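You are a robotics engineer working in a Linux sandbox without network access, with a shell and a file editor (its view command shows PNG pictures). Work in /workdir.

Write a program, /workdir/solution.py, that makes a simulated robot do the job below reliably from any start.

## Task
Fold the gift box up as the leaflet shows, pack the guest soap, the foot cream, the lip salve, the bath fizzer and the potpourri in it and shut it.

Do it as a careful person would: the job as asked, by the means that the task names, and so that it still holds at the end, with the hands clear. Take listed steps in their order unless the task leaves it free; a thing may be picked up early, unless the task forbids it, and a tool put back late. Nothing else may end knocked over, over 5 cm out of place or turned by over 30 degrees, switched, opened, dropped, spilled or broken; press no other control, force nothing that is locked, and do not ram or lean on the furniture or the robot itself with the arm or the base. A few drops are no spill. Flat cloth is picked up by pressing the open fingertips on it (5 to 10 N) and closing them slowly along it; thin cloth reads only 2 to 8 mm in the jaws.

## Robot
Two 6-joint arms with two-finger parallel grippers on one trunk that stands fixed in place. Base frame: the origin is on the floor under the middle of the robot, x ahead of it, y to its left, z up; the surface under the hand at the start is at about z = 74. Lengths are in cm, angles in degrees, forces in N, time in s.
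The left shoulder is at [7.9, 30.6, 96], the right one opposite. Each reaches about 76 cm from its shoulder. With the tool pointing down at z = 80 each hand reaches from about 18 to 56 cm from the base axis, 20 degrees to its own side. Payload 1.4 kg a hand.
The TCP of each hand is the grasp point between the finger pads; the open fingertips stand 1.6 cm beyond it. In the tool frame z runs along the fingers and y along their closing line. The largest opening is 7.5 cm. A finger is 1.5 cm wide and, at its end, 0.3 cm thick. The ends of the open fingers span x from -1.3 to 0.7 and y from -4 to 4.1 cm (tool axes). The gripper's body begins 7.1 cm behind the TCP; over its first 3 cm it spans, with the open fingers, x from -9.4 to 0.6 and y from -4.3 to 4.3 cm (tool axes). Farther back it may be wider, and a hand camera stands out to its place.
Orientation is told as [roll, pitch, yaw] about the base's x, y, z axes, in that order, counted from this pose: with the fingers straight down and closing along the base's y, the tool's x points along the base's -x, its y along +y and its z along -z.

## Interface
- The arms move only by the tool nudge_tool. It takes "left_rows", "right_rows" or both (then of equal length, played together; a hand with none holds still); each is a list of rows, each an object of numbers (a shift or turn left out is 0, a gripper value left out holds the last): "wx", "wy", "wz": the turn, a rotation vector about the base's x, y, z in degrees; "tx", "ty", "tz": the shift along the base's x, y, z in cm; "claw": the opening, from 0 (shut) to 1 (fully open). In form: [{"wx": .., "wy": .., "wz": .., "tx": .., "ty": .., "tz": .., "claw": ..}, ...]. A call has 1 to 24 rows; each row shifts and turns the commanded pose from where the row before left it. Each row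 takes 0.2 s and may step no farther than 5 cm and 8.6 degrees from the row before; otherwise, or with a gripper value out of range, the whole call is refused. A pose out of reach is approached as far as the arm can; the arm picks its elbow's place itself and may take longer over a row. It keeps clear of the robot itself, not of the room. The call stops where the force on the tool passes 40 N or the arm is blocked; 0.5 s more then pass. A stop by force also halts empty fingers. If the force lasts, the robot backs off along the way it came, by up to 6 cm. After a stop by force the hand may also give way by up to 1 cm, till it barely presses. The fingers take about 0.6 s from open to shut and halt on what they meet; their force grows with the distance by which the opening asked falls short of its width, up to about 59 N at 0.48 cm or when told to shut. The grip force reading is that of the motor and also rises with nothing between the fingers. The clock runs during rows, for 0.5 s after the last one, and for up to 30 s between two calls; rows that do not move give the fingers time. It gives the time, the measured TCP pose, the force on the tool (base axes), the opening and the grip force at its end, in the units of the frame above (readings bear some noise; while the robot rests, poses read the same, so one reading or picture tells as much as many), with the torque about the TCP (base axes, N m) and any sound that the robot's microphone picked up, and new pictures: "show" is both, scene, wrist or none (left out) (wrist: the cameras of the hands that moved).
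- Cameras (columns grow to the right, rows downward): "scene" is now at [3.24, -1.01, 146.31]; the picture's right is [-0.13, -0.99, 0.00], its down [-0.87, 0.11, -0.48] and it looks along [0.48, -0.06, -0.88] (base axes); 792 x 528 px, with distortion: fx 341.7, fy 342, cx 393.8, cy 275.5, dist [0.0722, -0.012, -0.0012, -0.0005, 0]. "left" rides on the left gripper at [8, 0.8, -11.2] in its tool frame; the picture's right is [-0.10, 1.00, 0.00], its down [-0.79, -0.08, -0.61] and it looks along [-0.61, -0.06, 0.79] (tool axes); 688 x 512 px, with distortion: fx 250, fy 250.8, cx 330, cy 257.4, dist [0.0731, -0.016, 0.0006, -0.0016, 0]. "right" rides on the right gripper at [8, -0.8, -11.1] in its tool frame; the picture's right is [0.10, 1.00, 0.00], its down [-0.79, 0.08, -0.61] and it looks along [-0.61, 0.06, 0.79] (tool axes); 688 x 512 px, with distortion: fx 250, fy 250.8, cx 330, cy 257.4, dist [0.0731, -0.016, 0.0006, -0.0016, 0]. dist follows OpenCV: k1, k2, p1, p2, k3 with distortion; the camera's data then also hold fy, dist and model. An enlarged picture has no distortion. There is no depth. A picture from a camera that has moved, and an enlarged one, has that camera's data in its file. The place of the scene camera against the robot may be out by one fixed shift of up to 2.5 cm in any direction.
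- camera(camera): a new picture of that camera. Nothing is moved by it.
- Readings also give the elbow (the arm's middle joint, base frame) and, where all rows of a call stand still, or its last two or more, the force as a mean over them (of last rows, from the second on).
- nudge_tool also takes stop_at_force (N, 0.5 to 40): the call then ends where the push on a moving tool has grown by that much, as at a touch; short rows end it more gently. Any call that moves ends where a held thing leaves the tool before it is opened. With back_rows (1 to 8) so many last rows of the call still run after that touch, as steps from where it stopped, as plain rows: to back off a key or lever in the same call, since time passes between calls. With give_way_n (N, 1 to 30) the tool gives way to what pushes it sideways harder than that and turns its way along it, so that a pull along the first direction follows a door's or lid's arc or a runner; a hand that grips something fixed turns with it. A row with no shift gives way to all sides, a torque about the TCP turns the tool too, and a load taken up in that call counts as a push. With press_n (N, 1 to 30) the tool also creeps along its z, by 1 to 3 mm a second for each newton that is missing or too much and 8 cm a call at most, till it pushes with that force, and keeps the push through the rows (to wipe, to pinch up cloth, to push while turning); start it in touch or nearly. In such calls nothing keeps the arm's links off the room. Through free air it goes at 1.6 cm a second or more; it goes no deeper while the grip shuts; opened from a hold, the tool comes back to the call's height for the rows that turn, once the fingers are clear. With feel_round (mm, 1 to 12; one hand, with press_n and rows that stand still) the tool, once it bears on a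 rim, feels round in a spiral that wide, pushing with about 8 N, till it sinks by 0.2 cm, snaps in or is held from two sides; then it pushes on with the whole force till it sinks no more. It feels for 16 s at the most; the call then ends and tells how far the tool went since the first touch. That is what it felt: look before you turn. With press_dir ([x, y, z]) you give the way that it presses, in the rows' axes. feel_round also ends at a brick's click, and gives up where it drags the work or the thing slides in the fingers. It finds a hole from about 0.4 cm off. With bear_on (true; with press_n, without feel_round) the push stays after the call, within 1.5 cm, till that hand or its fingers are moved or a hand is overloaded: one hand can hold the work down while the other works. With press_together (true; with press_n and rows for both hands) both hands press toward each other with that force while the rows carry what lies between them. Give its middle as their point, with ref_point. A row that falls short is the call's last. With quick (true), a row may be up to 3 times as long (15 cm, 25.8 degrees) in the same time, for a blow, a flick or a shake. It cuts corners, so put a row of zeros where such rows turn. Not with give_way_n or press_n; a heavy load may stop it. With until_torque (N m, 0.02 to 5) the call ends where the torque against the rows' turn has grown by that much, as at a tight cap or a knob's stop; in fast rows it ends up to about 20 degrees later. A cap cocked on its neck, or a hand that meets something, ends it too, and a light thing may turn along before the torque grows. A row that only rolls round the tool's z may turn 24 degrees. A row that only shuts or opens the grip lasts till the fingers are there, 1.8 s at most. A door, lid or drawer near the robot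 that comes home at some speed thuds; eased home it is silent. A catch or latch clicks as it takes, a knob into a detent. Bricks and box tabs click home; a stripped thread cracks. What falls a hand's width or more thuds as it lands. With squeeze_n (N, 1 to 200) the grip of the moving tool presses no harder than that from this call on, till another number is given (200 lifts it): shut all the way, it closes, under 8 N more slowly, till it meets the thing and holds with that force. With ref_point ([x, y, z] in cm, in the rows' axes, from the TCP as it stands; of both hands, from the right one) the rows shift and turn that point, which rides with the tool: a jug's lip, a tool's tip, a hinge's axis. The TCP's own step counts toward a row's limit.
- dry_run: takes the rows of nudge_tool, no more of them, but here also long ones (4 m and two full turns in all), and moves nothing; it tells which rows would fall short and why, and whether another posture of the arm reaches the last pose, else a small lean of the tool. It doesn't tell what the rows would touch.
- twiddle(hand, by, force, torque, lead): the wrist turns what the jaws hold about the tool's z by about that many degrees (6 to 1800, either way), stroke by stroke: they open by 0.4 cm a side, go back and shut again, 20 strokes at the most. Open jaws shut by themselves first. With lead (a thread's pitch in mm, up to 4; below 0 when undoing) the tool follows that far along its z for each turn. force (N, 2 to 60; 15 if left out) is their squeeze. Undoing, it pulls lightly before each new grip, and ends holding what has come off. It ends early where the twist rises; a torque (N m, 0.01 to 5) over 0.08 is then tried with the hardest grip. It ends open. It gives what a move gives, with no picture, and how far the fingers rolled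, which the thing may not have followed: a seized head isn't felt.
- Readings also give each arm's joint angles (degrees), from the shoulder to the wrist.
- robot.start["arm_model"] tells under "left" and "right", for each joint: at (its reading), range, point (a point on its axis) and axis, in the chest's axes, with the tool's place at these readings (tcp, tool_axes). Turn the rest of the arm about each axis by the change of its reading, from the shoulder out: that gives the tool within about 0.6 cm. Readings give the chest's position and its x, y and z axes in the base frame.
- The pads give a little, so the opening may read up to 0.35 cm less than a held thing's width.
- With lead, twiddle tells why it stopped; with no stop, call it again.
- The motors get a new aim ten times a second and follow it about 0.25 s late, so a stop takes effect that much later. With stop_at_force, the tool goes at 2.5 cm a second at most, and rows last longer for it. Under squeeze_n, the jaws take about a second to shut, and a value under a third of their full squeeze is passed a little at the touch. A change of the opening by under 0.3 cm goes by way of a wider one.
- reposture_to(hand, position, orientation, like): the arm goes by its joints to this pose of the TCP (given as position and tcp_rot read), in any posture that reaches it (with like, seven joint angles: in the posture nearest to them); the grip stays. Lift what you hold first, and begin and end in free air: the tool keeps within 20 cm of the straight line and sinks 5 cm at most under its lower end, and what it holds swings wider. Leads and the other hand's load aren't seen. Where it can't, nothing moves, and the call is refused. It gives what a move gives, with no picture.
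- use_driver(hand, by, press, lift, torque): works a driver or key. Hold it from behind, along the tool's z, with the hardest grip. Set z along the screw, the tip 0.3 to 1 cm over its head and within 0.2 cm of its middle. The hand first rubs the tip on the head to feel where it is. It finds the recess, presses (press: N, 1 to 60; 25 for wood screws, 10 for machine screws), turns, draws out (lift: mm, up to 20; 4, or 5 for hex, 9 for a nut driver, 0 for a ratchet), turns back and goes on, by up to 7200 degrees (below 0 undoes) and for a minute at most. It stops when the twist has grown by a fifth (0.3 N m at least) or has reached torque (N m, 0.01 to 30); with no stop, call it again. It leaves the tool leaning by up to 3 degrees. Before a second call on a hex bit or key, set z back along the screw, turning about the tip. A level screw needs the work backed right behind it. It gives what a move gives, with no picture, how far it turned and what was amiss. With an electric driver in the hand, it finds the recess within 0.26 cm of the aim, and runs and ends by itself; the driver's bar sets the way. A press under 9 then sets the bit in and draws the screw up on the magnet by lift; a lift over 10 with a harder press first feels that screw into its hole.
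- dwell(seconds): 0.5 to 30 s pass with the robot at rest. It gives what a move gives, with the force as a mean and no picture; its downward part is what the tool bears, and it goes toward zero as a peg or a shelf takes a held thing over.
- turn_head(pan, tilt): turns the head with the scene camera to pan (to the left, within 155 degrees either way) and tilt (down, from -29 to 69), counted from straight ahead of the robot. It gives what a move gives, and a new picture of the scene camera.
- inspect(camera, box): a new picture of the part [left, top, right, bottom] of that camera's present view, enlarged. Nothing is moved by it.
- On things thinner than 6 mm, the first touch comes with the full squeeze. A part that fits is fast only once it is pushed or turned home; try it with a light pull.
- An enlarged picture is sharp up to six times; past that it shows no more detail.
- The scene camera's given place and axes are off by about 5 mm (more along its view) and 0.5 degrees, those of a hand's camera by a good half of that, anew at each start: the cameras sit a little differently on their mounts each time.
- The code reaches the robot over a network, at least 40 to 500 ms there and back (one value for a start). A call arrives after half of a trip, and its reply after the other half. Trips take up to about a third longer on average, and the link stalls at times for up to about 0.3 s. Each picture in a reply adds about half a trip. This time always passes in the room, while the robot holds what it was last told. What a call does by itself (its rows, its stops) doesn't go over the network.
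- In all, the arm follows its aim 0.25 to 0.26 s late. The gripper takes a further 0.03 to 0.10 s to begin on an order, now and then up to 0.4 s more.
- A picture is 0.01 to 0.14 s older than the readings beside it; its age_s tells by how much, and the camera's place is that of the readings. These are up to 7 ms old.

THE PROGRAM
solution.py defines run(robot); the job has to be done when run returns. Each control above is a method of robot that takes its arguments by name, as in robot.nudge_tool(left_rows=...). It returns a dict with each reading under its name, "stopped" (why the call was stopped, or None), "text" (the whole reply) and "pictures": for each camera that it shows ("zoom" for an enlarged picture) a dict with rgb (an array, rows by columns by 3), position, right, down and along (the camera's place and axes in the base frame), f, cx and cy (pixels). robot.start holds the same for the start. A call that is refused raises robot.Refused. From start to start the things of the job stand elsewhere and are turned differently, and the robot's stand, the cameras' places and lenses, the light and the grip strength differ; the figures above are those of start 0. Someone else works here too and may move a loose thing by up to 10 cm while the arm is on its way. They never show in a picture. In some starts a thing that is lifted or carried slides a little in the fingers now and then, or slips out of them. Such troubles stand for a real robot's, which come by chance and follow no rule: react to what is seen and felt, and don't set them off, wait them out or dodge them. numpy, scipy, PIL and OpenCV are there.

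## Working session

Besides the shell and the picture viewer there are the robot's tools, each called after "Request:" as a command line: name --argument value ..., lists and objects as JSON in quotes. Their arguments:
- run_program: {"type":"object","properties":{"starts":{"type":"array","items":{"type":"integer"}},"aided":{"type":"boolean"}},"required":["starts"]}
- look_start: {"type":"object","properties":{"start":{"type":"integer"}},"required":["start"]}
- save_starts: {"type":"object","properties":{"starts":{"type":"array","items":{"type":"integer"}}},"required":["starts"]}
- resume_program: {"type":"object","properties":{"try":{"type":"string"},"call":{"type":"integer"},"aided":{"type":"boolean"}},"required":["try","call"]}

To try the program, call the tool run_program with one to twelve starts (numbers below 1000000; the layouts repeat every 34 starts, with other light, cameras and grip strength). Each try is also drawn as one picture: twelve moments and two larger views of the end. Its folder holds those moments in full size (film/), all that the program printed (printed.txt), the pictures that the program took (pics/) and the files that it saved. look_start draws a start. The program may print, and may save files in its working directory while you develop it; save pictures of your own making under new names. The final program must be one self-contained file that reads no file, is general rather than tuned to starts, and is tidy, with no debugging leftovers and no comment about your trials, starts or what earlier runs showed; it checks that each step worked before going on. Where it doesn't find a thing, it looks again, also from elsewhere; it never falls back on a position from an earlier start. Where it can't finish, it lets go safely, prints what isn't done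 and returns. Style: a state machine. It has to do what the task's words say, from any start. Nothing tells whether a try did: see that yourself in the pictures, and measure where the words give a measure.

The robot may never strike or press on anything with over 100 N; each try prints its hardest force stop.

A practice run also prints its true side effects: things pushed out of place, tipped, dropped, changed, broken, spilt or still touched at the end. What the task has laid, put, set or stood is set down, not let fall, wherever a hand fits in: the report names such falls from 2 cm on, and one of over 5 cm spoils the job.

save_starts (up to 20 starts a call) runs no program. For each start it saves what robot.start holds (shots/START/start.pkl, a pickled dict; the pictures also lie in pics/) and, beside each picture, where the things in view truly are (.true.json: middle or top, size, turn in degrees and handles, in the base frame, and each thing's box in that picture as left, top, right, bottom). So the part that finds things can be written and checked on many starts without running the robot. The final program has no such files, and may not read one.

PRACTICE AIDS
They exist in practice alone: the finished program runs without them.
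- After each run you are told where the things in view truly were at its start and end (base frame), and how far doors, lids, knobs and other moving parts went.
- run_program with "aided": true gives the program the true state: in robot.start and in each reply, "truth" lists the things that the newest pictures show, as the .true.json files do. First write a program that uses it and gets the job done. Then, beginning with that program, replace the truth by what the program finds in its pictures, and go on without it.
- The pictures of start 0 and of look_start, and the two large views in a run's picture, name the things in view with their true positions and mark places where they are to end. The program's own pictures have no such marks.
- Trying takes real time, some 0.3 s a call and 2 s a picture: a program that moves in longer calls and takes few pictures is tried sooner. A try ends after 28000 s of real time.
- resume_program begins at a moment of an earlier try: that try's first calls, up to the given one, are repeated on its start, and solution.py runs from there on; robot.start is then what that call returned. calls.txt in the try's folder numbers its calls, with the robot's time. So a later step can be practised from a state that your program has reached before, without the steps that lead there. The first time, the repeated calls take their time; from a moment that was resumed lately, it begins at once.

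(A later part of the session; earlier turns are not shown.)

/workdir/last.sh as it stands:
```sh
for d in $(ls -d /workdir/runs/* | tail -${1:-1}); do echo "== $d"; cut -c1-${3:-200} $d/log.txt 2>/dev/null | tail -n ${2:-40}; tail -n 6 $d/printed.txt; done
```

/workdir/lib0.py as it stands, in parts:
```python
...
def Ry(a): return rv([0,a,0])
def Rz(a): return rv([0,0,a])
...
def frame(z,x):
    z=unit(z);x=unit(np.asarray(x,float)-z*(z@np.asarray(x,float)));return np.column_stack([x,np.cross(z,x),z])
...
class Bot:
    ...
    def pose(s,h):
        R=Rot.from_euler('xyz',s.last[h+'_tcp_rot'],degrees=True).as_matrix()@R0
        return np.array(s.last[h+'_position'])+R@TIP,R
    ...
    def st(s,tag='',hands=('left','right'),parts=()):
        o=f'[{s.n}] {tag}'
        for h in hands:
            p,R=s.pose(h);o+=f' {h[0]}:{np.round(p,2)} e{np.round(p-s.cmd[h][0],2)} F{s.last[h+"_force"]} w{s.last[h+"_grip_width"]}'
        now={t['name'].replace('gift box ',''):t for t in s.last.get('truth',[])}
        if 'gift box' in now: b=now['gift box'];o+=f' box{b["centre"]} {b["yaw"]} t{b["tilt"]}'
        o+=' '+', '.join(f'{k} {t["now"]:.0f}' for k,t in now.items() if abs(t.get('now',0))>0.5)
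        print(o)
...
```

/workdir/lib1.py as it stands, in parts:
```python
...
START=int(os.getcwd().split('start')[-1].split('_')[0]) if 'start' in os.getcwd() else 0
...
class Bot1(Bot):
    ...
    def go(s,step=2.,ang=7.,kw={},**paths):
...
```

Request:
run_program --starts '[1,35,69,103]' --aided true

```text
start 1: the program ran to its end; ended at 17 s after 10 calls; force stops 0; side effects: none; picture: runs/013_start1/film.png
truly, at the start (base frame, cm): gift box middle [37.3, 1.4, 74.1], turned 5.0 degrees; guest soap middle [28.0, -28.6, 75.0], turned 35.0 degrees; gift box inside top [37.3, 1.6, 74.3], turned 5.0 degrees; foot cream middle [46.4, -26.6, 75.0], turned -51.0 degrees; lip salve middle [44.1, -41.9, 74.8], turned 8.0 degrees; bath fizzer middle [41.1, 45.9, 75.0], turned -169.0 degrees; potpourri middle [58.6, 37.3, 75.0], turned 101.0 degrees; gift box lid flap middle [34.3, 35.0, 74.1], turned to 0.0 degrees (shut 90.0, open 0.0); gift box lid middle [35.3, 24.3, 74.1], turned to 0.0 degrees (shut 90.0, open 0.0); gift box right lid wing middle [45.4, 25.5, 74.1], turned to 0.0 degrees (shut 90.0, open 0.0); gift box left lid wing middle [25.1, 23.7, 74.1], turned to 0.0 degrees (shut 90.0, open 0.0); gift box inner wall middle [38.8, -15.9, 74.1], turned to 0.0 degrees (shut 90.0, open 0.0); gift box back wall middle [36.2, 13.1, 74.1], turned to -0.0 degrees (shut 90.0, open 0.0); gift box left front ear middle [27.1, -11.2, 74.1], turned to -0.0 degrees (shut 90.0, open 0.0); gift box wall top middle [38.5, -13.1, 74.1], turned to -0.0 degrees (shut 90.0, open 0.0); gift box right back ear middle [47.4, 14.1, 74.1], turned to 0.0 degrees (shut 90.0, open 0.0)
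truly, at the end (base frame, cm): gift box middle [37.3, 1.4, 74.1], turned 5.0 degrees; guest soap middle [28.0, -28.6, 75.0], turned 35.0 degrees; gift box inside top [37.3, 1.6, 74.3], turned 5.0 degrees; foot cream middle [46.4, -26.6, 75.0], turned -51.0 degrees; lip salve middle [44.1, -41.9, 74.8], turned 8.0 degrees; bath fizzer middle [41.1, 45.9, 75.0], turned -169.0 degrees; potpourri middle [58.6, 37.3, 75.0], turned 101.0 degrees; gift box left side middle [26.1, 0.5, 74.1], turned to 0.0 degrees (shut 90.0, open 0.0); gift box left back ear middle [25.1, 12.1, 74.1], turned to 0.0 degrees (shut 90.0, open 0.0); gift box left front ear middle [27.1, -11.2, 74.1], turned to -0.0 degrees (shut 90.0, open 0.0); gift box back wall middle [36.2, 13.1, 74.1], turned to -0.0 degrees (shut 90.0, open 0.0); gift box front wall middle [38.3, -10.2, 74.1], turned to -0.0 degrees (shut 90.0, open 0.0); gift box wall top middle [38.5, -13.1, 74.1], turned to -0.0 degrees (shut 90.0, open 0.0); gift box inner wall middle [38.8, -15.9, 74.1], turned to 0.0 degrees (shut 90.0, open 0.0); gift box left lid wing middle [25.1, 23.7, 74.1], turned to 0.0 degrees (shut 90.0, open 0.0); gift box lid middle [35.3, 24.3, 74.1], turned to 0.0 degrees (shut 90.0, open 0.0)
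truly, parts that move: gift box lid flap turns from 90 (shut) to 0 (open) degrees: 0 at the start, 0 to 0 on the way, 0 at the end; gift box lid turns from 90 (shut) to 0 (open) degrees: 0 at the start, 0 to 0 on the way, 0 at the end; gift box right lid wing turns from 90 (shut) to 0 (open) degrees: 0 at the start, 0 to 0 on the way, 0 at the end; gift box left lid wing turns from 90 (shut) to 0 (open) degrees: 0 at the start, 0 to 0 on the way, 0 at the end; gift box inner wall turns from 90 (shut) to 0 (open) degrees: 0 at the start, 0 to 0 on the way, 0 at the end; gift box back wall turns from 90 (shut) to 0 (open) degrees: -0 at the start, -0 to -0 on the way, -0 at the end; gift box left front ear turns from 90 (shut) to 0 (open) degrees: -0 at the start, -0 to -0 on the way, -0 at the end; gift box wall top turns from 90 (shut) to 0 (open) degrees: -0 at the start, -0 to -0 on the way, -0 at the end

start 35: the program ran to its end; ended at 19 s after 10 calls; force stops 0; side effects: gift is still touched; picture: runs/013_start35/film.png
truly, at the start (base frame, cm): gift box middle [37.3, 1.4, 74.1], turned 5.0 degrees; guest soap middle [28.0, -28.6, 75.0], turned 35.0 degrees; gift box inside top [37.3, 1.6, 74.3], turned 5.0 degrees; foot cream middle [46.4, -26.6, 75.0], turned -51.0 degrees; lip salve middle [44.1, -41.9, 74.8], turned 8.0 degrees; bath fizzer middle [41.1, 45.9, 75.0], turned -169.0 degrees; potpourri middle [58.6, 37.3, 75.0], turned 101.0 degrees; gift box lid flap middle [34.3, 35.0, 74.1], turned to 0.0 degrees (shut 90.0, open 0.0); gift box lid middle [35.3, 24.3, 74.1], turned to 0.0 degrees (shut 90.0, open 0.0); gift box right lid wing middle [45.4, 25.5, 74.1], turned to 0.0 degrees (shut 90.0, open 0.0);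 gift box left lid wing middle [25.1, 23.7, 74.1], turned to 0.0 degrees (shut 90.0, open 0.0); gift box inner wall middle [38.8, -15.9, 74.1], turned to 0.0 degrees (shut 90.0, open 0.0); gift box back wall middle [36.2, 13.1, 74.1], turned to -0.0 degrees (shut 90.0, open 0.0); gift box left front ear middle [27.1, -11.2, 74.1], turned to -0.0 degrees (shut 90.0, open 0.0); gift box right back ear middle [47.4, 14.1, 74.1], turned to 0.0 degrees (shut 90.0, open 0.0); gift box wall top middle [38.5, -13.1, 74.1], turned to -0.0 degrees (shut 90.0, open 0.0)
truly, at the end (base frame, cm): gift box middle [37.3, 1.0, 74.1], turned 5.0 degrees; guest soap middle [28.0, -28.6, 75.0], turned 35.0 degrees; gift box inside top [37.3, 1.2, 74.3], turned 5.0 degrees; foot cream middle [46.4, -26.6, 75.0], turned -51.0 degrees; lip salve middle [44.1, -41.9, 74.8], turned 8.0 degrees; bath fizzer middle [41.1, 45.9, 75.0], turned -169.0 degrees; potpourri middle [58.6, 37.3, 75.0], turned 101.0 degrees; gift box wall top middle [38.6, -13.5, 74.2], turned to 0.6 degrees (shut 90.0, open 0.0); gift box back wall middle [36.3, 12.7, 74.1], turned to 0.1 degrees (shut 90.0, open 0.0); gift box inner wall middle [38.8, -16.4, 74.2], turned to 0.7 degrees (shut 90.0, open 0.0); gift box front wall middle [38.3, -10.7, 74.2], turned to 0.1 degrees (shut 90.0, open 0.0); gift box right side middle [48.5, 2.0, 74.1], turned to 0.0 degrees (shut 90.0, open 0.0); gift box left side middle [26.1, 0.1, 74.1], turned to 0.0 degrees (shut 90.0, open 0.0); gift box right back ear middle [47.4, 13.6, 74.2], turned to 0.0 degrees (shut 90.0, open 0.0); gift box left back ear middle [25.1, 11.7, 74.1], turned to 0.0 degrees (shut 90.0, open 0.0); gift box left front ear middle [27.1, -11.6,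 74.2], turned to -0.0 degrees (shut 90.0, open 0.0)
truly, parts that move: gift box lid flap turns from 90 (shut) to 0 (open) degrees: 0 at the start, 0 to 0 on the way, 0 at the end; gift box lid turns from 90 (shut) to 0 (open) degrees: 0 at the start, 0 to 0 on the way, 0 at the end; gift box right lid wing turns from 90 (shut) to 0 (open) degrees: 0 at the start, 0 to 0 on the way, 0 at the end; gift box left lid wing turns from 90 (shut) to 0 (open) degrees: 0 at the start, 0 to 0 on the way, 0 at the end; gift box inner wall turns from 90 (shut) to 0 (open) degrees: 0 at the start, 0 to 1.8 on the way, 0.7 at the end; gift box back wall turns from 90 (shut) to 0 (open) degrees: -0 at the start, -0 to 0.1 on the way, 0.1 at the end; gift box left front ear turns from 90 (shut) to 0 (open) degrees: -0 at the start, -0 to -0 on the way, -0 at the end; gift box right back ear turns from 90 (shut) to 0 (open) degrees: 0 at the start, 0 to 0 on the way, 0 at the end

start 69: the program ran to its end; ended at 16 s after 10 calls; force stops 0; side effects: gift is still touched; picture: runs/013_start69/film.png
truly, at the start (base frame, cm): gift box middle [37.3, 1.4, 74.1], turned 5.0 degrees; guest soap middle [28.0, -28.6, 75.0], turned 35.0 degrees; gift box inside top [37.3, 1.6, 74.3], turned 5.0 degrees; foot cream middle [46.4, -26.6, 75.0], turned -51.0 degrees; lip salve middle [44.1, -41.9, 74.8], turned 8.0 degrees; bath fizzer middle [41.1, 45.9, 75.0], turned -169.0 degrees; potpourri middle [58.6, 37.3, 75.0], turned 101.0 degrees; gift box left front ear middle [27.1, -11.2, 74.1], turned to -0.0 degrees (shut 90.0, open 0.0); gift box inner wall middle [38.8, -15.9, 74.1], turned to 0.0 degrees (shut 90.0, open 0.0); gift box wall top middle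 [38.5, -13.1, 74.1], turned to -0.0 degrees (shut 90.0, open 0.0); gift box back wall middle [36.2, 13.1, 74.1], turned to -0.0 degrees (shut 90.0, open 0.0); gift box left back ear middle [25.1, 12.1, 74.1], turned to 0.0 degrees (shut 90.0, open 0.0); gift box front wall middle [38.3, -10.2, 74.1], turned to -0.0 degrees (shut 90.0, open 0.0); gift box lid middle [35.3, 24.3, 74.1], turned to 0.0 degrees (shut 90.0, open 0.0); gift box left lid wing middle [25.1, 23.7, 74.1], turned to 0.0 degrees (shut 90.0, open 0.0); gift box left side middle [26.1, 0.5, 74.1], turned to 0.0 degrees (shut 90.0, open 0.0)
truly, at the end (base frame, cm): gift box middle [37.3, 1.2, 74.1], turned 5.0 degrees; guest soap middle [28.0, -28.6, 75.0], turned 35.0 degrees; gift box inside top [37.3, 1.4, 74.3], turned 5.0 degrees; foot cream middle [46.4, -26.6, 75.0], turned -51.0 degrees; lip salve middle [44.1, -41.9, 74.8], turned 8.0 degrees; bath fizzer middle [41.1, 45.9, 75.0], turned -169.0 degrees; potpourri middle [58.6, 37.3, 75.0], turned 101.0 degrees; gift box right side middle [48.5, 2.2, 74.1], turned to 0.1 degrees (shut 90.0, open 0.0); gift box left side middle [26.1, 0.3, 74.1], turned to 0.0 degrees (shut 90.0, open 0.0); gift box left front ear middle [27.2, -11.4, 74.2], turned to 0.0 degrees (shut 90.0, open 0.0); gift box front wall middle [38.3, -10.5, 74.2], turned to 0.0 degrees (shut 90.0, open 0.0); gift box right front ear middle [49.5, -9.5, 74.2], turned to 0.0 degrees (shut 90.0, open 0.0); gift box back wall middle [36.3, 12.9, 74.1], turned to 0.0 degrees (shut 90.0, open 0.0); gift box right back ear middle [47.5, 13.8, 74.2], turned to 0.1 degrees (shut 90.0, open 0.0); gift box wall top middle [38.6, -13.3, 74.2], turned to -0.0 degrees (shut 90.0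, open 0.0); gift box left back ear middle [25.1, 11.9, 74.2], turned to 0.0 degrees (shut 90.0, open 0.0)
truly, parts that move: gift box left front ear turns from 90 (shut) to 0 (open) degrees: -0 at the start, -0 to -0 on the way, 0 at the end; gift box inner wall turns from 90 (shut) to 0 (open) degrees: 0 at the start, 0 to 0 on the way, 0 at the end; gift box wall top turns from 90 (shut) to 0 (open) degrees: -0 at the start, -0 to -0 on the way, -0 at the end; gift box back wall turns from 90 (shut) to 0 (open) degrees: -0 at the start, -0 to 0.1 on the way, 0 at the end; gift box left back ear turns from 90 (shut) to 0 (open) degrees: 0 at the start, 0 to 0 on the way, 0 at the end; gift box front wall turns from 90 (shut) to 0 (open) degrees: -0 at the start, -0 to -0 on the way, 0 at the end; gift box lid turns from 90 (shut) to 0 (open) degrees: 0 at the start, 0 to 0 on the way, 0 at the end; gift box left lid wing turns from 90 (shut) to 0 (open) degrees: 0 at the start, 0 to 0 on the way, 0 at the end

start 103: the program ran to its end; ended at 14 s after 10 calls; force stops 0; side effects: gift is still touched; picture: runs/013_start103/film.png
truly, at the start (base frame, cm): gift box middle [37.3, 1.4, 74.1], turned 5.0 degrees; guest soap middle [28.0, -28.6, 75.0], turned 35.0 degrees; gift box inside top [37.3, 1.6, 74.3], turned 5.0 degrees; foot cream middle [46.4, -26.6, 75.0], turned -51.0 degrees; lip salve middle [44.1, -41.9, 74.8], turned 8.0 degrees; bath fizzer middle [41.1, 45.9, 75.0], turned -169.0 degrees; potpourri middle [58.6, 37.3, 75.0], turned 101.0 degrees; gift box inner wall middle [38.8, -15.9, 74.1], turned to 0.0 degrees (shut 90.0, open 0.0); gift box wall top middle [38.5, -13.1, 74.1], turned to -0.0 degrees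 (shut 90.0, open 0.0); gift box front wall middle [38.3, -10.2, 74.1], turned to -0.0 degrees (shut 90.0, open 0.0); gift box left front ear middle [27.1, -11.2, 74.1], turned to -0.0 degrees (shut 90.0, open 0.0); gift box right front ear middle [49.5, -9.3, 74.1], turned to -0.0 degrees (shut 90.0, open 0.0); gift box left side middle [26.1, 0.5, 74.1], turned to 0.0 degrees (shut 90.0, open 0.0); gift box lid flap middle [34.3, 35.0, 74.1], turned to 0.0 degrees (shut 90.0, open 0.0); gift box right side middle [48.4, 2.4, 74.1], turned to 0.0 degrees (shut 90.0, open 0.0); gift box left lid wing middle [25.1, 23.7, 74.1], turned to 0.0 degrees (shut 90.0, open 0.0)
truly, at the end (base frame, cm): gift box middle [36.1, 1.2, 74.1], turned 3.0 degrees; guest soap middle [28.0, -28.6, 75.0], turned 35.0 degrees; gift box inside top [36.1, 1.4, 74.3], turned 3.0 degrees; foot cream middle [46.4, -26.6, 75.0], turned -51.0 degrees; bath fizzer middle [41.1, 45.9, 75.0], turned -169.0 degrees; potpourri middle [58.6, 37.3, 75.0], turned 101.0 degrees; gift box right side middle [47.3, 1.9, 74.1], turned to 0.0 degrees (shut 90.0, open 0.0); gift box front wall middle [36.8, -10.5, 74.2], turned to 0.0 degrees (shut 90.0, open 0.0); gift box right front ear middle [48.0, -9.8, 74.2], turned to 0.0 degrees (shut 90.0, open 0.0); gift box back wall middle [35.4, 12.9, 74.1], turned to 0.0 degrees (shut 90.0, open 0.0); gift box right back ear middle [46.6, 13.6, 74.2], turned to 0.1 degrees (shut 90.0, open 0.0); gift box wall top middle [37.0, -13.4, 74.2], turned to -0.0 degrees (shut 90.0, open 0.0); gift box left side middle [24.9, 0.5, 74.2], turned to 0.0 degrees (shut 90.0, open 0.0); gift box inner wall middle [37.1, -16.2, 74.2], turned to -0.0 degrees (shut 90.0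, open 0.0); gift box left front ear middle [25.6, -11.2, 74.2], turned to -0.0 degrees (shut 90.0, open 0.0); gift box left back ear middle [24.2, 12.2, 74.2], turned to 0.0 degrees (shut 90.0, open 0.0)
truly, parts that move: gift box inner wall turns from 90 (shut) to 0 (open) degrees: 0 at the start, 0 to 0 on the way, -0 at the end; gift box wall top turns from 90 (shut) to 0 (open) degrees: -0 at the start, -0 to -0 on the way, -0 at the end; gift box front wall turns from 90 (shut) to 0 (open) degrees: -0 at the start, -0 to -0 on the way, 0 at the end; gift box left front ear turns from 90 (shut) to 0 (open) degrees: -0 at the start, -0 to -0 on the way, -0 at the end; gift box right front ear turns from 90 (shut) to 0 (open) degrees: -0 at the start, -0 to -0 on the way, 0 at the end; gift box left side turns from 90 (shut) to 0 (open) degrees: 0 at the start, 0 to 0 on the way, 0 at the end; gift box lid flap turns from 90 (shut) to 0 (open) degrees: 0 at the start, 0 to 0 on the way, 0 at the end; gift box right side turns from 90 (shut) to 0 (open) degrees: 0 at the start, 0 to 0 on the way, 0 at the end
```

```bash
cd /workdir && sh last.sh 4 26 190
```

```text
== /workdir/runs/013_start1
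  !! 1 {'left hand out of reach, approached as far as the arm can': "row 20 (row 20: the arm would meet the robot's body; short by 2.9 cm and 0.0 degrees)"}
  !! 2 {'left hand out of reach, approached as far as the arm can': "row 1 (row 1: the arm would meet the robot's body; short by 0.3 cm and 0.0 degrees)"}
[2]  l:[26.7   3.39 78.5 ] e[ 0.12 -0.08  4.3 ] F[0.5, 0.9, 2.5] w0.0 r:[ 27.6  -15.15  75.07] e[-0.12  0.1   0.97] F[0.6, 0.2, 1.1] w0.0 box[37.3, 1.4, 74.1] 5.0 t0 
[3]  r:[ 27.67 -12.36  76.55] e[0.07 2.78 1.48] F[1.1, -1.1, -1.4] w0.0 box[37.3, 1.4, 74.1] 5.0 t0 
[4]  r:[ 28.15 -10.09  78.05] e[0.48 2.27 1.51] F[0.4, -0.9, -2.4] w0.0 box[37.3, 1.4, 74.1] 5.0 t0 
[5] 10 r:[28.65 -7.59 80.68] e[0.5  2.41 1.62] F[0.1, -0.1, -2.2] w0.0 box[37.3, 1.4, 74.1] 5.0 t0 
[6] 25 r:[28.54 -7.39 81.99] e[0.44 2.16 1.49] F[-0.7, -0.4, -2.5] w0.0 box[37.3, 1.4, 74.1] 5.0 t0 
[7] 40 r:[28.25 -7.57 83.07] e[0.22 1.17 1.29] F[0.3, 0.1, -3.4] w0.0 box[37.3, 1.4, 74.1] 5.0 t0 
[8] 55 r:[28.21 -6.97 84.15] e[0.28 0.66 1.35] F[-0.9, -1.4, -1.1] w0.0 box[37.3, 1.4, 74.1] 5.0 t0 
[9] 70 r:[27.92 -6.   84.56] e[0.11 0.29 1.06] F[-4.3, -4.4, -0.3] w0.0 box[37.3, 1.4, 74.1] 5.0 t0 
== /workdir/runs/013_start103
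  !! 2 {'right hand out of reach, approached as far as the arm can': "row 3 (row 3: the arm would meet the robot's body; short by 0.3 cm and 0.0 degrees)"}
[2]  l:[42.55 -0.33 75.1 ] e[ 0.09 -0.17  0.9 ] F[2.5, -0.1, 1.5] w0.0 r:[22.57 -2.85 74.95] e[-0.15  0.03  0.85] F[0.0, -0.5, 1.5] w0.0 box[37.3, 1.3, 74.1] 5.0 t0 
[3]  r:[25.93 -1.46 76.24] e[3.36 1.39 1.29] F[-1.2, -0.4, -2.2] w0.0 box[36.8, 1.2, 74.2] 4.0 t0 
[4]  r:[34.73  1.49 79.27] e[8.8  2.95 3.03] F[-4.3, -2.9, 0.2] w0.0 box[36.1, 1.2, 74.1] 4.0 t0 
[5] 10 r:[43.67  3.32 83.95] e[8.86 1.82 3.8 ] F[-6.6, -4.5, -0.4] w0.0 box[36.1, 1.2, 74.1] 4.0 t0 
[6] 25 r:[43.38  2.8  84.17] e[8.17 1.27 2.74] F[-4.6, -2.7, 0.0] w0.0 box[36.1, 1.2, 74.1] 3.0 t0 
[7] 40 r:[40.33  1.83 83.75] e[4.41 0.23 1.2 ] F[-4.0, -2.4, 0.6] w0.0 box[36.1, 1.2, 74.1] 3.0 t0 
[8] 55 r:[39.14  1.62 83.73] e[ 2.24 -0.06  0.28] F[-8.0, -5.7, -0.4] w0.0 box[36.1, 1.2, 74.1] 3.0 t0 
[9] 70 r:[39.02  1.71 84.27] e[ 0.95 -0.07  0.21] F[-7.8, -4.0, -1.1] w0.0 box[36.1, 1.2, 74.1] 3.0 t0 
== /workdir/runs/013_start35
[2]  l:[37.07  3.09 74.75] e[-0.05 -0.31  0.55] F[-0.5, 1.7, 18.7] w0.0 r:[ 39.07 -19.36  73.99] e[-0.05  0.11 -0.11] F[-0.7, -0.2, 3.0] w0.0 box[37.3, 1.0, 74.1] 5.0 t0 
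[3]  r:[ 39.15 -18.33  74.06] e[0.08 1.04 0.07] F[1.8, -3.9, 3.4] w0.0 box[37.3, 1.0, 74.1] 5.0 t0 
[4]  r:[ 39.14 -18.31  74.06] e[-0.01  0.02  0.  ] F[-4.5, -6.1, 2.8] w0.0 box[37.3, 1.0, 74.1] 5.0 t0 
[5] 10 r:[ 39.17 -18.21  75.23] e[ 0.04 -0.01 -0.08] F[6.0, -3.2, -3.7] w0.0 box[37.3, 1.0, 74.1] 5.0 t0 inner wall 2, wall top 2, front wall 4
[6] 25 r:[ 38.94 -15.99  77.1 ] e[-0.14  1.65 -0.  ] F[0.0, -1.0, -2.7] w0.0 box[37.3, 1.0, 74.1] 5.0 t0 inner wall 1, wall top 1
[7] 40 r:[ 38.88 -15.58  78.5 ] e[-0.12  1.05 -0.19] F[-1.7, -0.5, -2.5] w0.0 box[37.3, 1.0, 74.1] 5.0 t0 inner wall 1, wall top 1
[8] 55 r:[ 38.7  -14.71  79.86] e[-0.17  0.54 -0.1 ] F[3.4, -0.1, -2.6] w0.0 box[37.3, 1.0, 74.1] 5.0 t0 inner wall 1, wall top 1
[9] 70 r:[ 38.53 -13.24  80.77] e[-0.19  0.35 -0.06] F[-4.5, -2.5, -1.6] w0.0 box[37.3, 1.0, 74.1] 5.0 t0 wall top 1, inner wall 1
== /workdir/runs/013_start69
[2]  l:[42.28  0.04 74.17] e[-0.18  0.19 -0.03] F[2.5, -0.1, 23.3] w0.0 r:[22.76 -2.93 74.17] e[ 0.04 -0.04  0.07] F[-0.6, -0.4, 6.1] w0.0 box[37.3, 1.2, 74.1] 5.0 t0 
[3]  r:[23.37 -2.97 74.31] e[ 0.61 -0.04  0.13] F[-4.6, -1.5, 2.6] w0.0 box[37.3, 1.2, 74.1] 5.0 t0 
[4]  r:[23.68 -3.07 74.34] e[ 0.3  -0.1   0.04] F[-15.1, -2.4, 2.2] w0.0 box[37.3, 1.2, 74.1] 5.0 t0 
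[5] 10 r:[23.74 -3.06 74.76] e[-0.02  0.01 -0.46] F[-12.6, -1.3, -4.0] w0.0 box[37.3, 1.2, 74.1] 5.0 t0 left side 4
[6] 25 r:[23.79 -3.05 75.39] e[-0.37 -0.02 -1.1 ] F[-9.0, 3.2, -5.3] w0.0 box[37.3, 1.2, 74.1] 5.0 t0 left side 11
[7] 40 r:[27.74 -1.76 78.09] e[2.87 1.21 0.46] F[1.4, 3.2, -2.6] w0.0 box[37.3, 1.2, 74.1] 5.0 t0 
[8] 55 r:[27.25 -2.42 78.42] e[ 1.4   0.46 -0.1 ] F[-2.1, -1.9, -2.1] w0.0 box[37.3, 1.2, 74.1] 5.0 t0 
[9] 70 r:[27.43 -2.69 78.89] e[ 0.41  0.09 -0.24] F[-2.5, -1.9, -0.5] w0.0 box[37.3, 1.2, 74.1] 5.0 t0 
```

```bash
cd /workdir
cat > solution.py <<'E'
import sys; sys.path.insert(0,'/workdir')
from lib1 import *
def run(robot):
    b=Bot1(robot);v=START//34
    t=b.T['gift box'];C=np.array(t['centre'][:2]+[74.]);B=Rz(t['yaw'])
    W=lambda *p:C+B@np.array(p,float)
    F=lambda z,x:B@frame(z,x)
    Z=np.zeros(3);U=np.array([0,0,1.])
    N,S=[(20,12),(28,20)][v]
    def P(roll,w,x=-7.1,z=.3):
        R=B@Ry(roll)@frame([0,0,-1],[0,-1,0]);return W(x,-2,z)+B@Ry(roll)@[-w/2,0,0],R
    p,R=P(-2.5,7.5)
    b.go(right=[(p+8*U,R,7.5),(p+1.5*U,)],step=3)
    b.go(right=[(p,),(),(None,None,None,-6*U)],step=.4);b.st('',['right'])
    b.go(right=[(None,None,6.2,-N*U),(),()],kw=dict(squeeze_n=S));b.st('',['right'])
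    b.go(right=[(None,None,0),(),(),()],kw=dict(squeeze_n=S,show='wrist'));b.st('',['right'])
    w=b.last['right_grip_width'];x=(B.T@(b.pose('right')[0]-C))[0]+w/2
    for a in (10,20,30,40,50):
        b.go(right=[P(a,w,x)],ang=3,kw=dict(show='wrist') if a in(20,50) else {});b.st(a,['right']);w=max(5,b.last['right_grip_width'])
    b.go(right=[(None,None,7.5,-3*U),(),(),()]);b.st('',['right'])
    b.go(right=[(b.A['right'].p+B@[5,0,7],None,7.5,Z)]);b.st('',['right'])
    robot.dwell(seconds=10);b.go(right=[()]);b.st('wait',[])
E
```

```text
(no output)
```

Request:
run_program --starts '[9,43]' --aided true

```text
start 9: the program ran to its end; ended at 39 s after 13 calls; force stops 0; side effects: none; picture: runs/014_start9/film.png
truly, at the start (base frame, cm): gift box middle [42.5, -7.5, 74.1], turned -1.0 degrees; guest soap middle [50.3, -32.5, 75.0], turned 91.0 degrees; gift box inside top [42.5, -7.4, 74.3], turned -1.0 degrees; foot cream middle [28.8, -29.9, 75.0], turned -88.0 degrees; lip salve middle [36.9, -38.0, 74.8], turned -151.0 degrees; bath fizzer middle [32.7, 35.5, 75.0], turned -148.0 degrees; potpourri middle [57.0, 28.7, 75.0], turned -102.0 degrees; gift box left back ear middle [31.6, 4.4, 74.1], turned to 0.0 degrees (shut 90.0, open 0.0); gift box left side middle [31.3, -7.3, 74.1], turned to 0.0 degrees (shut 90.0, open 0.0); gift box left lid wing middle [32.8, 16.0, 74.1], turned to 0.0 degrees (shut 90.0, open 0.0); gift box back wall middle [42.8, 4.2, 74.1], turned to -0.0 degrees (shut 90.0, open 0.0); gift box lid middle [43.0, 15.4, 74.1], turned to 0.0 degrees (shut 90.0, open 0.0); gift box left front ear middle [31.1, -19.0, 74.1], turned to -0.0 degrees (shut 90.0, open 0.0); gift box right back ear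 middle [54.0, 3.9, 74.1], turned to 0.0 degrees (shut 90.0, open 0.0); gift box front wall middle [42.3, -19.3, 74.1], turned to -0.0 degrees (shut 90.0, open 0.0); gift box lid flap middle [43.2, 26.1, 74.1], turned to 0.0 degrees (shut 90.0, open 0.0)
truly, at the end (base frame, cm): gift box middle [42.5, -7.5, 74.1], turned -1.0 degrees; guest soap middle [50.3, -32.5, 75.0], turned 91.0 degrees; gift box inside top [42.5, -7.4, 74.3], turned -1.0 degrees; foot cream middle [28.8, -29.9, 75.0], turned -88.0 degrees; lip salve middle [36.9, -38.0, 74.8], turned -151.0 degrees; bath fizzer middle [32.7, 35.5, 75.0], turned -148.0 degrees; potpourri middle [57.0, 28.7, 75.0], turned -102.0 degrees; gift box left side middle [31.3, -7.3, 74.2], turned to 0.0 degrees (shut 90.0, open 0.0); gift box front wall middle [42.3, -19.3, 74.2], turned to 0.0 degrees (shut 90.0, open 0.0); gift box left front ear middle [31.1, -19.0, 74.2], turned to 0.0 degrees (shut 90.0, open 0.0); gift box wall top middle [42.2, -22.1, 74.2], turned to -0.0 degrees (shut 90.0, open 0.0); gift box back wall middle [42.8, 4.2, 74.1], turned to 0.0 degrees (shut 90.0, open 0.0); gift box right side middle [53.8, -7.8, 74.1], turned to 0.0 degrees (shut 90.0, open 0.0); gift box inner wall middle [42.2, -25.0, 74.2], turned to -0.0 degrees (shut 90.0, open 0.0); gift box left back ear middle [31.6, 4.4, 74.2], turned to 0.0 degrees (shut 90.0, open 0.0); gift box right front ear middle [53.5, -19.5, 74.1], turned to 0.0 degrees (shut 90.0, open 0.0)
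truly, parts that move: gift box left back ear turns from 90 (shut) to 0 (open) degrees: 0 at the start, 0 to 0 on the way, 0 at the end; gift box left side turns from 90 (shut) to 0 (open) degrees: 0 at the start, 0 to 0 on the way, 0 at the end; gift box left lid wing turns from 90 (shut) to 0 (open) degrees: 0 at the start, 0 to 0 on the way, 0 at the end; gift box back wall turns from 90 (shut) to 0 (open) degrees: -0 at the start, -0 to -0 on the way, 0 at the end; gift box lid turns from 90 (shut) to 0 (open) degrees: 0 at the start, 0 to 0 on the way, 0 at the end; gift box left front ear turns from 90 (shut) to 0 (open) degrees: -0 at the start, -0 to -0 on the way, 0 at the end; gift box right back ear turns from 90 (shut) to 0 (open) degrees: 0 at the start, 0 to 0 on the way, 0 at the end; gift box front wall turns from 90 (shut) to 0 (open) degrees: -0 at the start, -0 to -0 on the way, 0 at the end

start 43: the program ran to its end; ended at 37 s after 13 calls; force stops 1, the hardest at 43 N; side effects: gift is still touched; picture: runs/014_start43/film.png
truly, at the start (base frame, cm): gift box middle [42.5, -7.5, 74.1], turned -1.0 degrees; guest soap middle [50.3, -32.5, 75.0], turned 91.0 degrees; gift box inside top [42.5, -7.4, 74.3], turned -1.0 degrees; foot cream middle [28.8, -29.9, 75.0], turned -88.0 degrees; lip salve middle [36.9, -38.0, 74.8], turned -151.0 degrees; bath fizzer middle [32.7, 35.5, 75.0], turned -148.0 degrees; potpourri middle [57.0, 28.7, 75.0], turned -102.0 degrees; gift box left front ear middle [31.1, -19.0, 74.1], turned to -0.0 degrees (shut 90.0, open 0.0); gift box left side middle [31.3, -7.3, 74.1], turned to 0.0 degrees (shut 90.0, open 0.0); gift box front wall middle [42.3, -19.3, 74.1], turned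 to -0.0 degrees (shut 90.0, open 0.0); gift box wall top middle [42.2, -22.1, 74.1], turned to -0.0 degrees (shut 90.0, open 0.0); gift box inner wall middle [42.1, -25.0, 74.1], turned to 0.0 degrees (shut 90.0, open 0.0); gift box lid flap middle [43.2, 26.1, 74.1], turned to 0.0 degrees (shut 90.0, open 0.0); gift box left back ear middle [31.6, 4.4, 74.1], turned to 0.0 degrees (shut 90.0, open 0.0); gift box back wall middle [42.8, 4.2, 74.1], turned to -0.0 degrees (shut 90.0, open 0.0); gift box right front ear middle [53.4, -19.5, 74.1], turned to -0.0 degrees (shut 90.0, open 0.0)
truly, at the end (base frame, cm): gift box middle [52.6, -2.7, 74.1], turned 2.0 degrees; guest soap middle [50.3, -32.5, 75.0], turned 91.0 degrees; gift box inside top [52.6, -2.6, 74.3], turned 2.0 degrees; lip salve middle [36.9, -38.0, 74.8], turned -151.0 degrees; bath fizzer middle [32.7, 35.5, 75.0], turned -148.0 degrees; potpourri middle [61.5, 31.6, 75.0], turned -93.0 degrees; gift box left side middle [41.5, -3.1, 74.9], turned to 17.4 degrees (shut 90.0, open 0.0); gift box left front ear middle [41.9, -14.9, 74.9], turned to 0.0 degrees (shut 90.0, open 0.0); gift box front wall middle [53.0, -14.5, 74.2], turned to 0.1 degrees (shut 90.0, open 0.0); gift box left back ear middle [41.1, 8.5, 74.9], turned to 0.0 degrees (shut 90.0, open 0.0); gift box back wall middle [52.1, 9.0, 74.2], turned to 0.0 degrees (shut 90.0, open 0.0); gift box right side middle [63.8, -2.3, 74.2], turned to 0.2 degrees (shut 90.0, open 0.0); gift box right back ear middle [63.3, 9.3, 74.2], turned to 0.3 degrees (shut 90.0, open 0.0); gift box left lid wing middle [41.5, 20.1, 74.2], turned to 0.1 degrees (shut 90.0, open 0.0); gift box lid middle [51.7, 20.2, 74.2], turned to -0.0 degrees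 (shut 90.0, open 0.0); gift box right lid wing middle [61.9, 20.9, 74.2], turned to -0.0 degrees (shut 90.0, open 0.0)
truly, parts that move: gift box left front ear turns from 90 (shut) to 0 (open) degrees: -0 at the start, -0 to -0 on the way, 0 at the end; gift box left side turns from 90 (shut) to 0 (open) degrees: 0 at the start, 0 to 42.8 on the way, 17.4 at the end; gift box front wall turns from 90 (shut) to 0 (open) degrees: -0 at the start, -0 to 0.2 on the way, 0.1 at the end; gift box wall top turns from 90 (shut) to 0 (open) degrees: -0 at the start, -0 to -0 on the way, 0 at the end; gift box inner wall turns from 90 (shut) to 0 (open) degrees: 0 at the start, 0 to 0 on the way, 0 at the end; gift box lid flap turns from 90 (shut) to 0 (open) degrees: 0 at the start, 0 to 0 on the way, 0 at the end; gift box left back ear turns from 90 (shut) to 0 (open) degrees: 0 at the start, 0 to 0 on the way, 0 at the end; gift box back wall turns from 90 (shut) to 0 (open) degrees: -0 at the start, -0 to 0.2 on the way, 0 at the end
```

```bash
cd /workdir && sh last.sh 2 26 190
```

```text
== /workdir/runs/014_start43
[2]  r:[31.64 -9.1  74.2 ] e[0.02 0.21 0.07] F[2.9, 1.7, 8.6] w7.49 box[42.5, -7.5, 74.1] -1.0 t0 
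[3]  r:[30.92 -9.32 73.79] e[-0.7  -0.01 -0.35] F[0.1, 1.7, 28.1] w6.41 box[42.4, -7.6, 74.1] -1.0 t0 
[4]  r:[30.73 -9.38 73.79] e[-0.89 -0.07 -0.35] F[-0.5, 2.7, 27.8] w5.86 box[42.4, -7.6, 74.1] -1.0 t0 
[5] 10 r:[31.06 -9.23 74.43] e[ 0.28  0.07 -0.38] F[-6.9, -1.4, 24.7] w5.78 box[42.4, -7.6, 74.1] -1.0 t0 left side 12
[6] 20 r:[31.06 -9.3  74.94] e[ 0.11 -0.   -0.35] F[-4.3, -0.1, 24.2] w5.16 box[42.4, -7.6, 74.1] -1.0 t0 left side 23
[7] 30 r:[31.17 -9.39 75.33] e[-0.26 -0.08 -0.26] F[-8.7, -3.1, 28.3] w4.7 box[42.4, -7.6, 74.1] -1.0 t0 left side 33
[8] 40 r:[31.51 -9.41 75.63] e[-0.24 -0.1  -0.28] F[-9.1, -3.1, 28.2] w4.7 box[42.4, -7.6, 74.1] -1.0 t0 left side 43
  IK miss right [31.8 -9.3 76. ] 1.3 [ 33.  69.  57.  88.  68. -64.]
  !! 9 {'stopped': 'stopped in row 3 (right hand): the force on the tool passed its limit at 43 N (the readings are from after the stop); the commanded pose is now the measured one', 'stops 
[9] 50 r:[31.29 -9.43 76.44] e[-0.77 -0.11  0.22] F[0.8, 0.7, 0.1] w4.31 box[42.5, -7.5, 74.1] -2.0 t0 left side 17
  !! 10 {'stops so far': '1, the hardest at 43 N'}
[10]  r:[31.59 -8.96 77.02] e[0.3  0.46 0.58] F[4.9, 3.7, 6.7] w7.42 box[43.5, -7.1, 74.1] -1.0 t0 left side 17
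  !! 11 {'stops so far': '1, the hardest at 43 N'}
[11]  r:[44.59 -3.86 75.6 ] e[ 8.3   5.65 -7.84] F[-7.2, -1.3, 13.3] w7.37 box[52.2, -2.9, 74.1] 2.0 t0 left side 17
  !! 12 {'stops so far': '1, the hardest at 43 N'}
[12] wait box[52.4, -2.8, 74.2] 2.0 t0 left side 17, right front ear 1
== /workdir/runs/014_start9
  !! 1 {'right hand out of reach, approached as far as the arm can': 'row 16 (row 16: the arm would meet the other arm; short by 2.1 cm and 4.0 degrees)'}
[2]  r:[ 31.18 -13.94  81.21] e[-0.44 -4.63  7.08] F[-0.1, 0.9, 3.1] w7.5 box[42.5, -7.5, 74.1] -1.0 t0 
[3]  r:[ 29.32 -14.51  78.99] e[-2.3  -5.2   4.85] F[3.8, 1.7, 1.8] w6.25 box[42.5, -7.5, 74.1] -1.0 t0 
[4]  r:[ 29.25 -14.59  78.88] e[-2.37 -5.28  4.74] F[-1.8, 0.8, 0.3] w0.0 box[42.5, -7.5, 74.1] -1.0 t0 
[5] 10 r:[ 29.61 -13.33  78.96] e[ 0.26 -4.06  4.66] F[-4.6, -1.7, 0.6] w0.0 box[42.5, -7.5, 74.1] -1.0 t0 
[6] 20 r:[ 29.26 -12.45  79.31] e[ 2.26 -3.22  4.15] F[-1.5, -0.8, -0.3] w0.0 box[42.5, -7.5, 74.1] -1.0 t0 
[7] 30 r:[ 31.1  -11.92  78.56] e[ 3.92 -2.68  3.01] F[-4.7, -2.1, 1.4] w0.0 box[42.5, -7.5, 74.1] -1.0 t0 
[8] 40 r:[ 32.6  -11.76  77.18] e[ 5.17 -2.53  1.27] F[-5.2, -2.0, 0.7] w0.0 box[42.5, -7.5, 74.1] -1.0 t0 
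  IK miss right [27.7 -9.2 76.2] 1.7 [ 35.  69.  64.  88.  64. -65.]
[9] 50 r:[ 34.33 -10.85  75.16] e[ 6.59 -1.61 -1.05] F[-8.6, -3.2, 2.4] w0.0 box[42.5, -7.5, 74.1] -1.0 t0 
  !! 10 {'right hand out of reach, approached as far as the arm can': 'row 6 (row 6: joint 4 at its end (1 is at the shoulder); short by 1.4 cm and 3.0 degrees)'}
[10]  r:[ 30.24 -12.63  79.41] e[ 2.5  -3.39  3.2 ] F[2.1, 1.1, -2.2] w7.5 box[42.5, -7.5, 74.1] -1.0 t0 
  !! 11 {'right hand out of reach, approached as far as the arm can': 'row 3 (row 3: joint 4 at its end (1 is at the shoulder); short by 2.6 cm and 4.0 degrees)'}
[11]  r:[37.46 -9.48 81.57] e[ 4.73 -0.15 -1.64] F[-9.5, -4.3, 0.7] w7.5 box[42.5, -7.5, 74.1] -1.0 t0 
[12] wait box[42.5, -7.5, 74.1] -1.0 t0 
```

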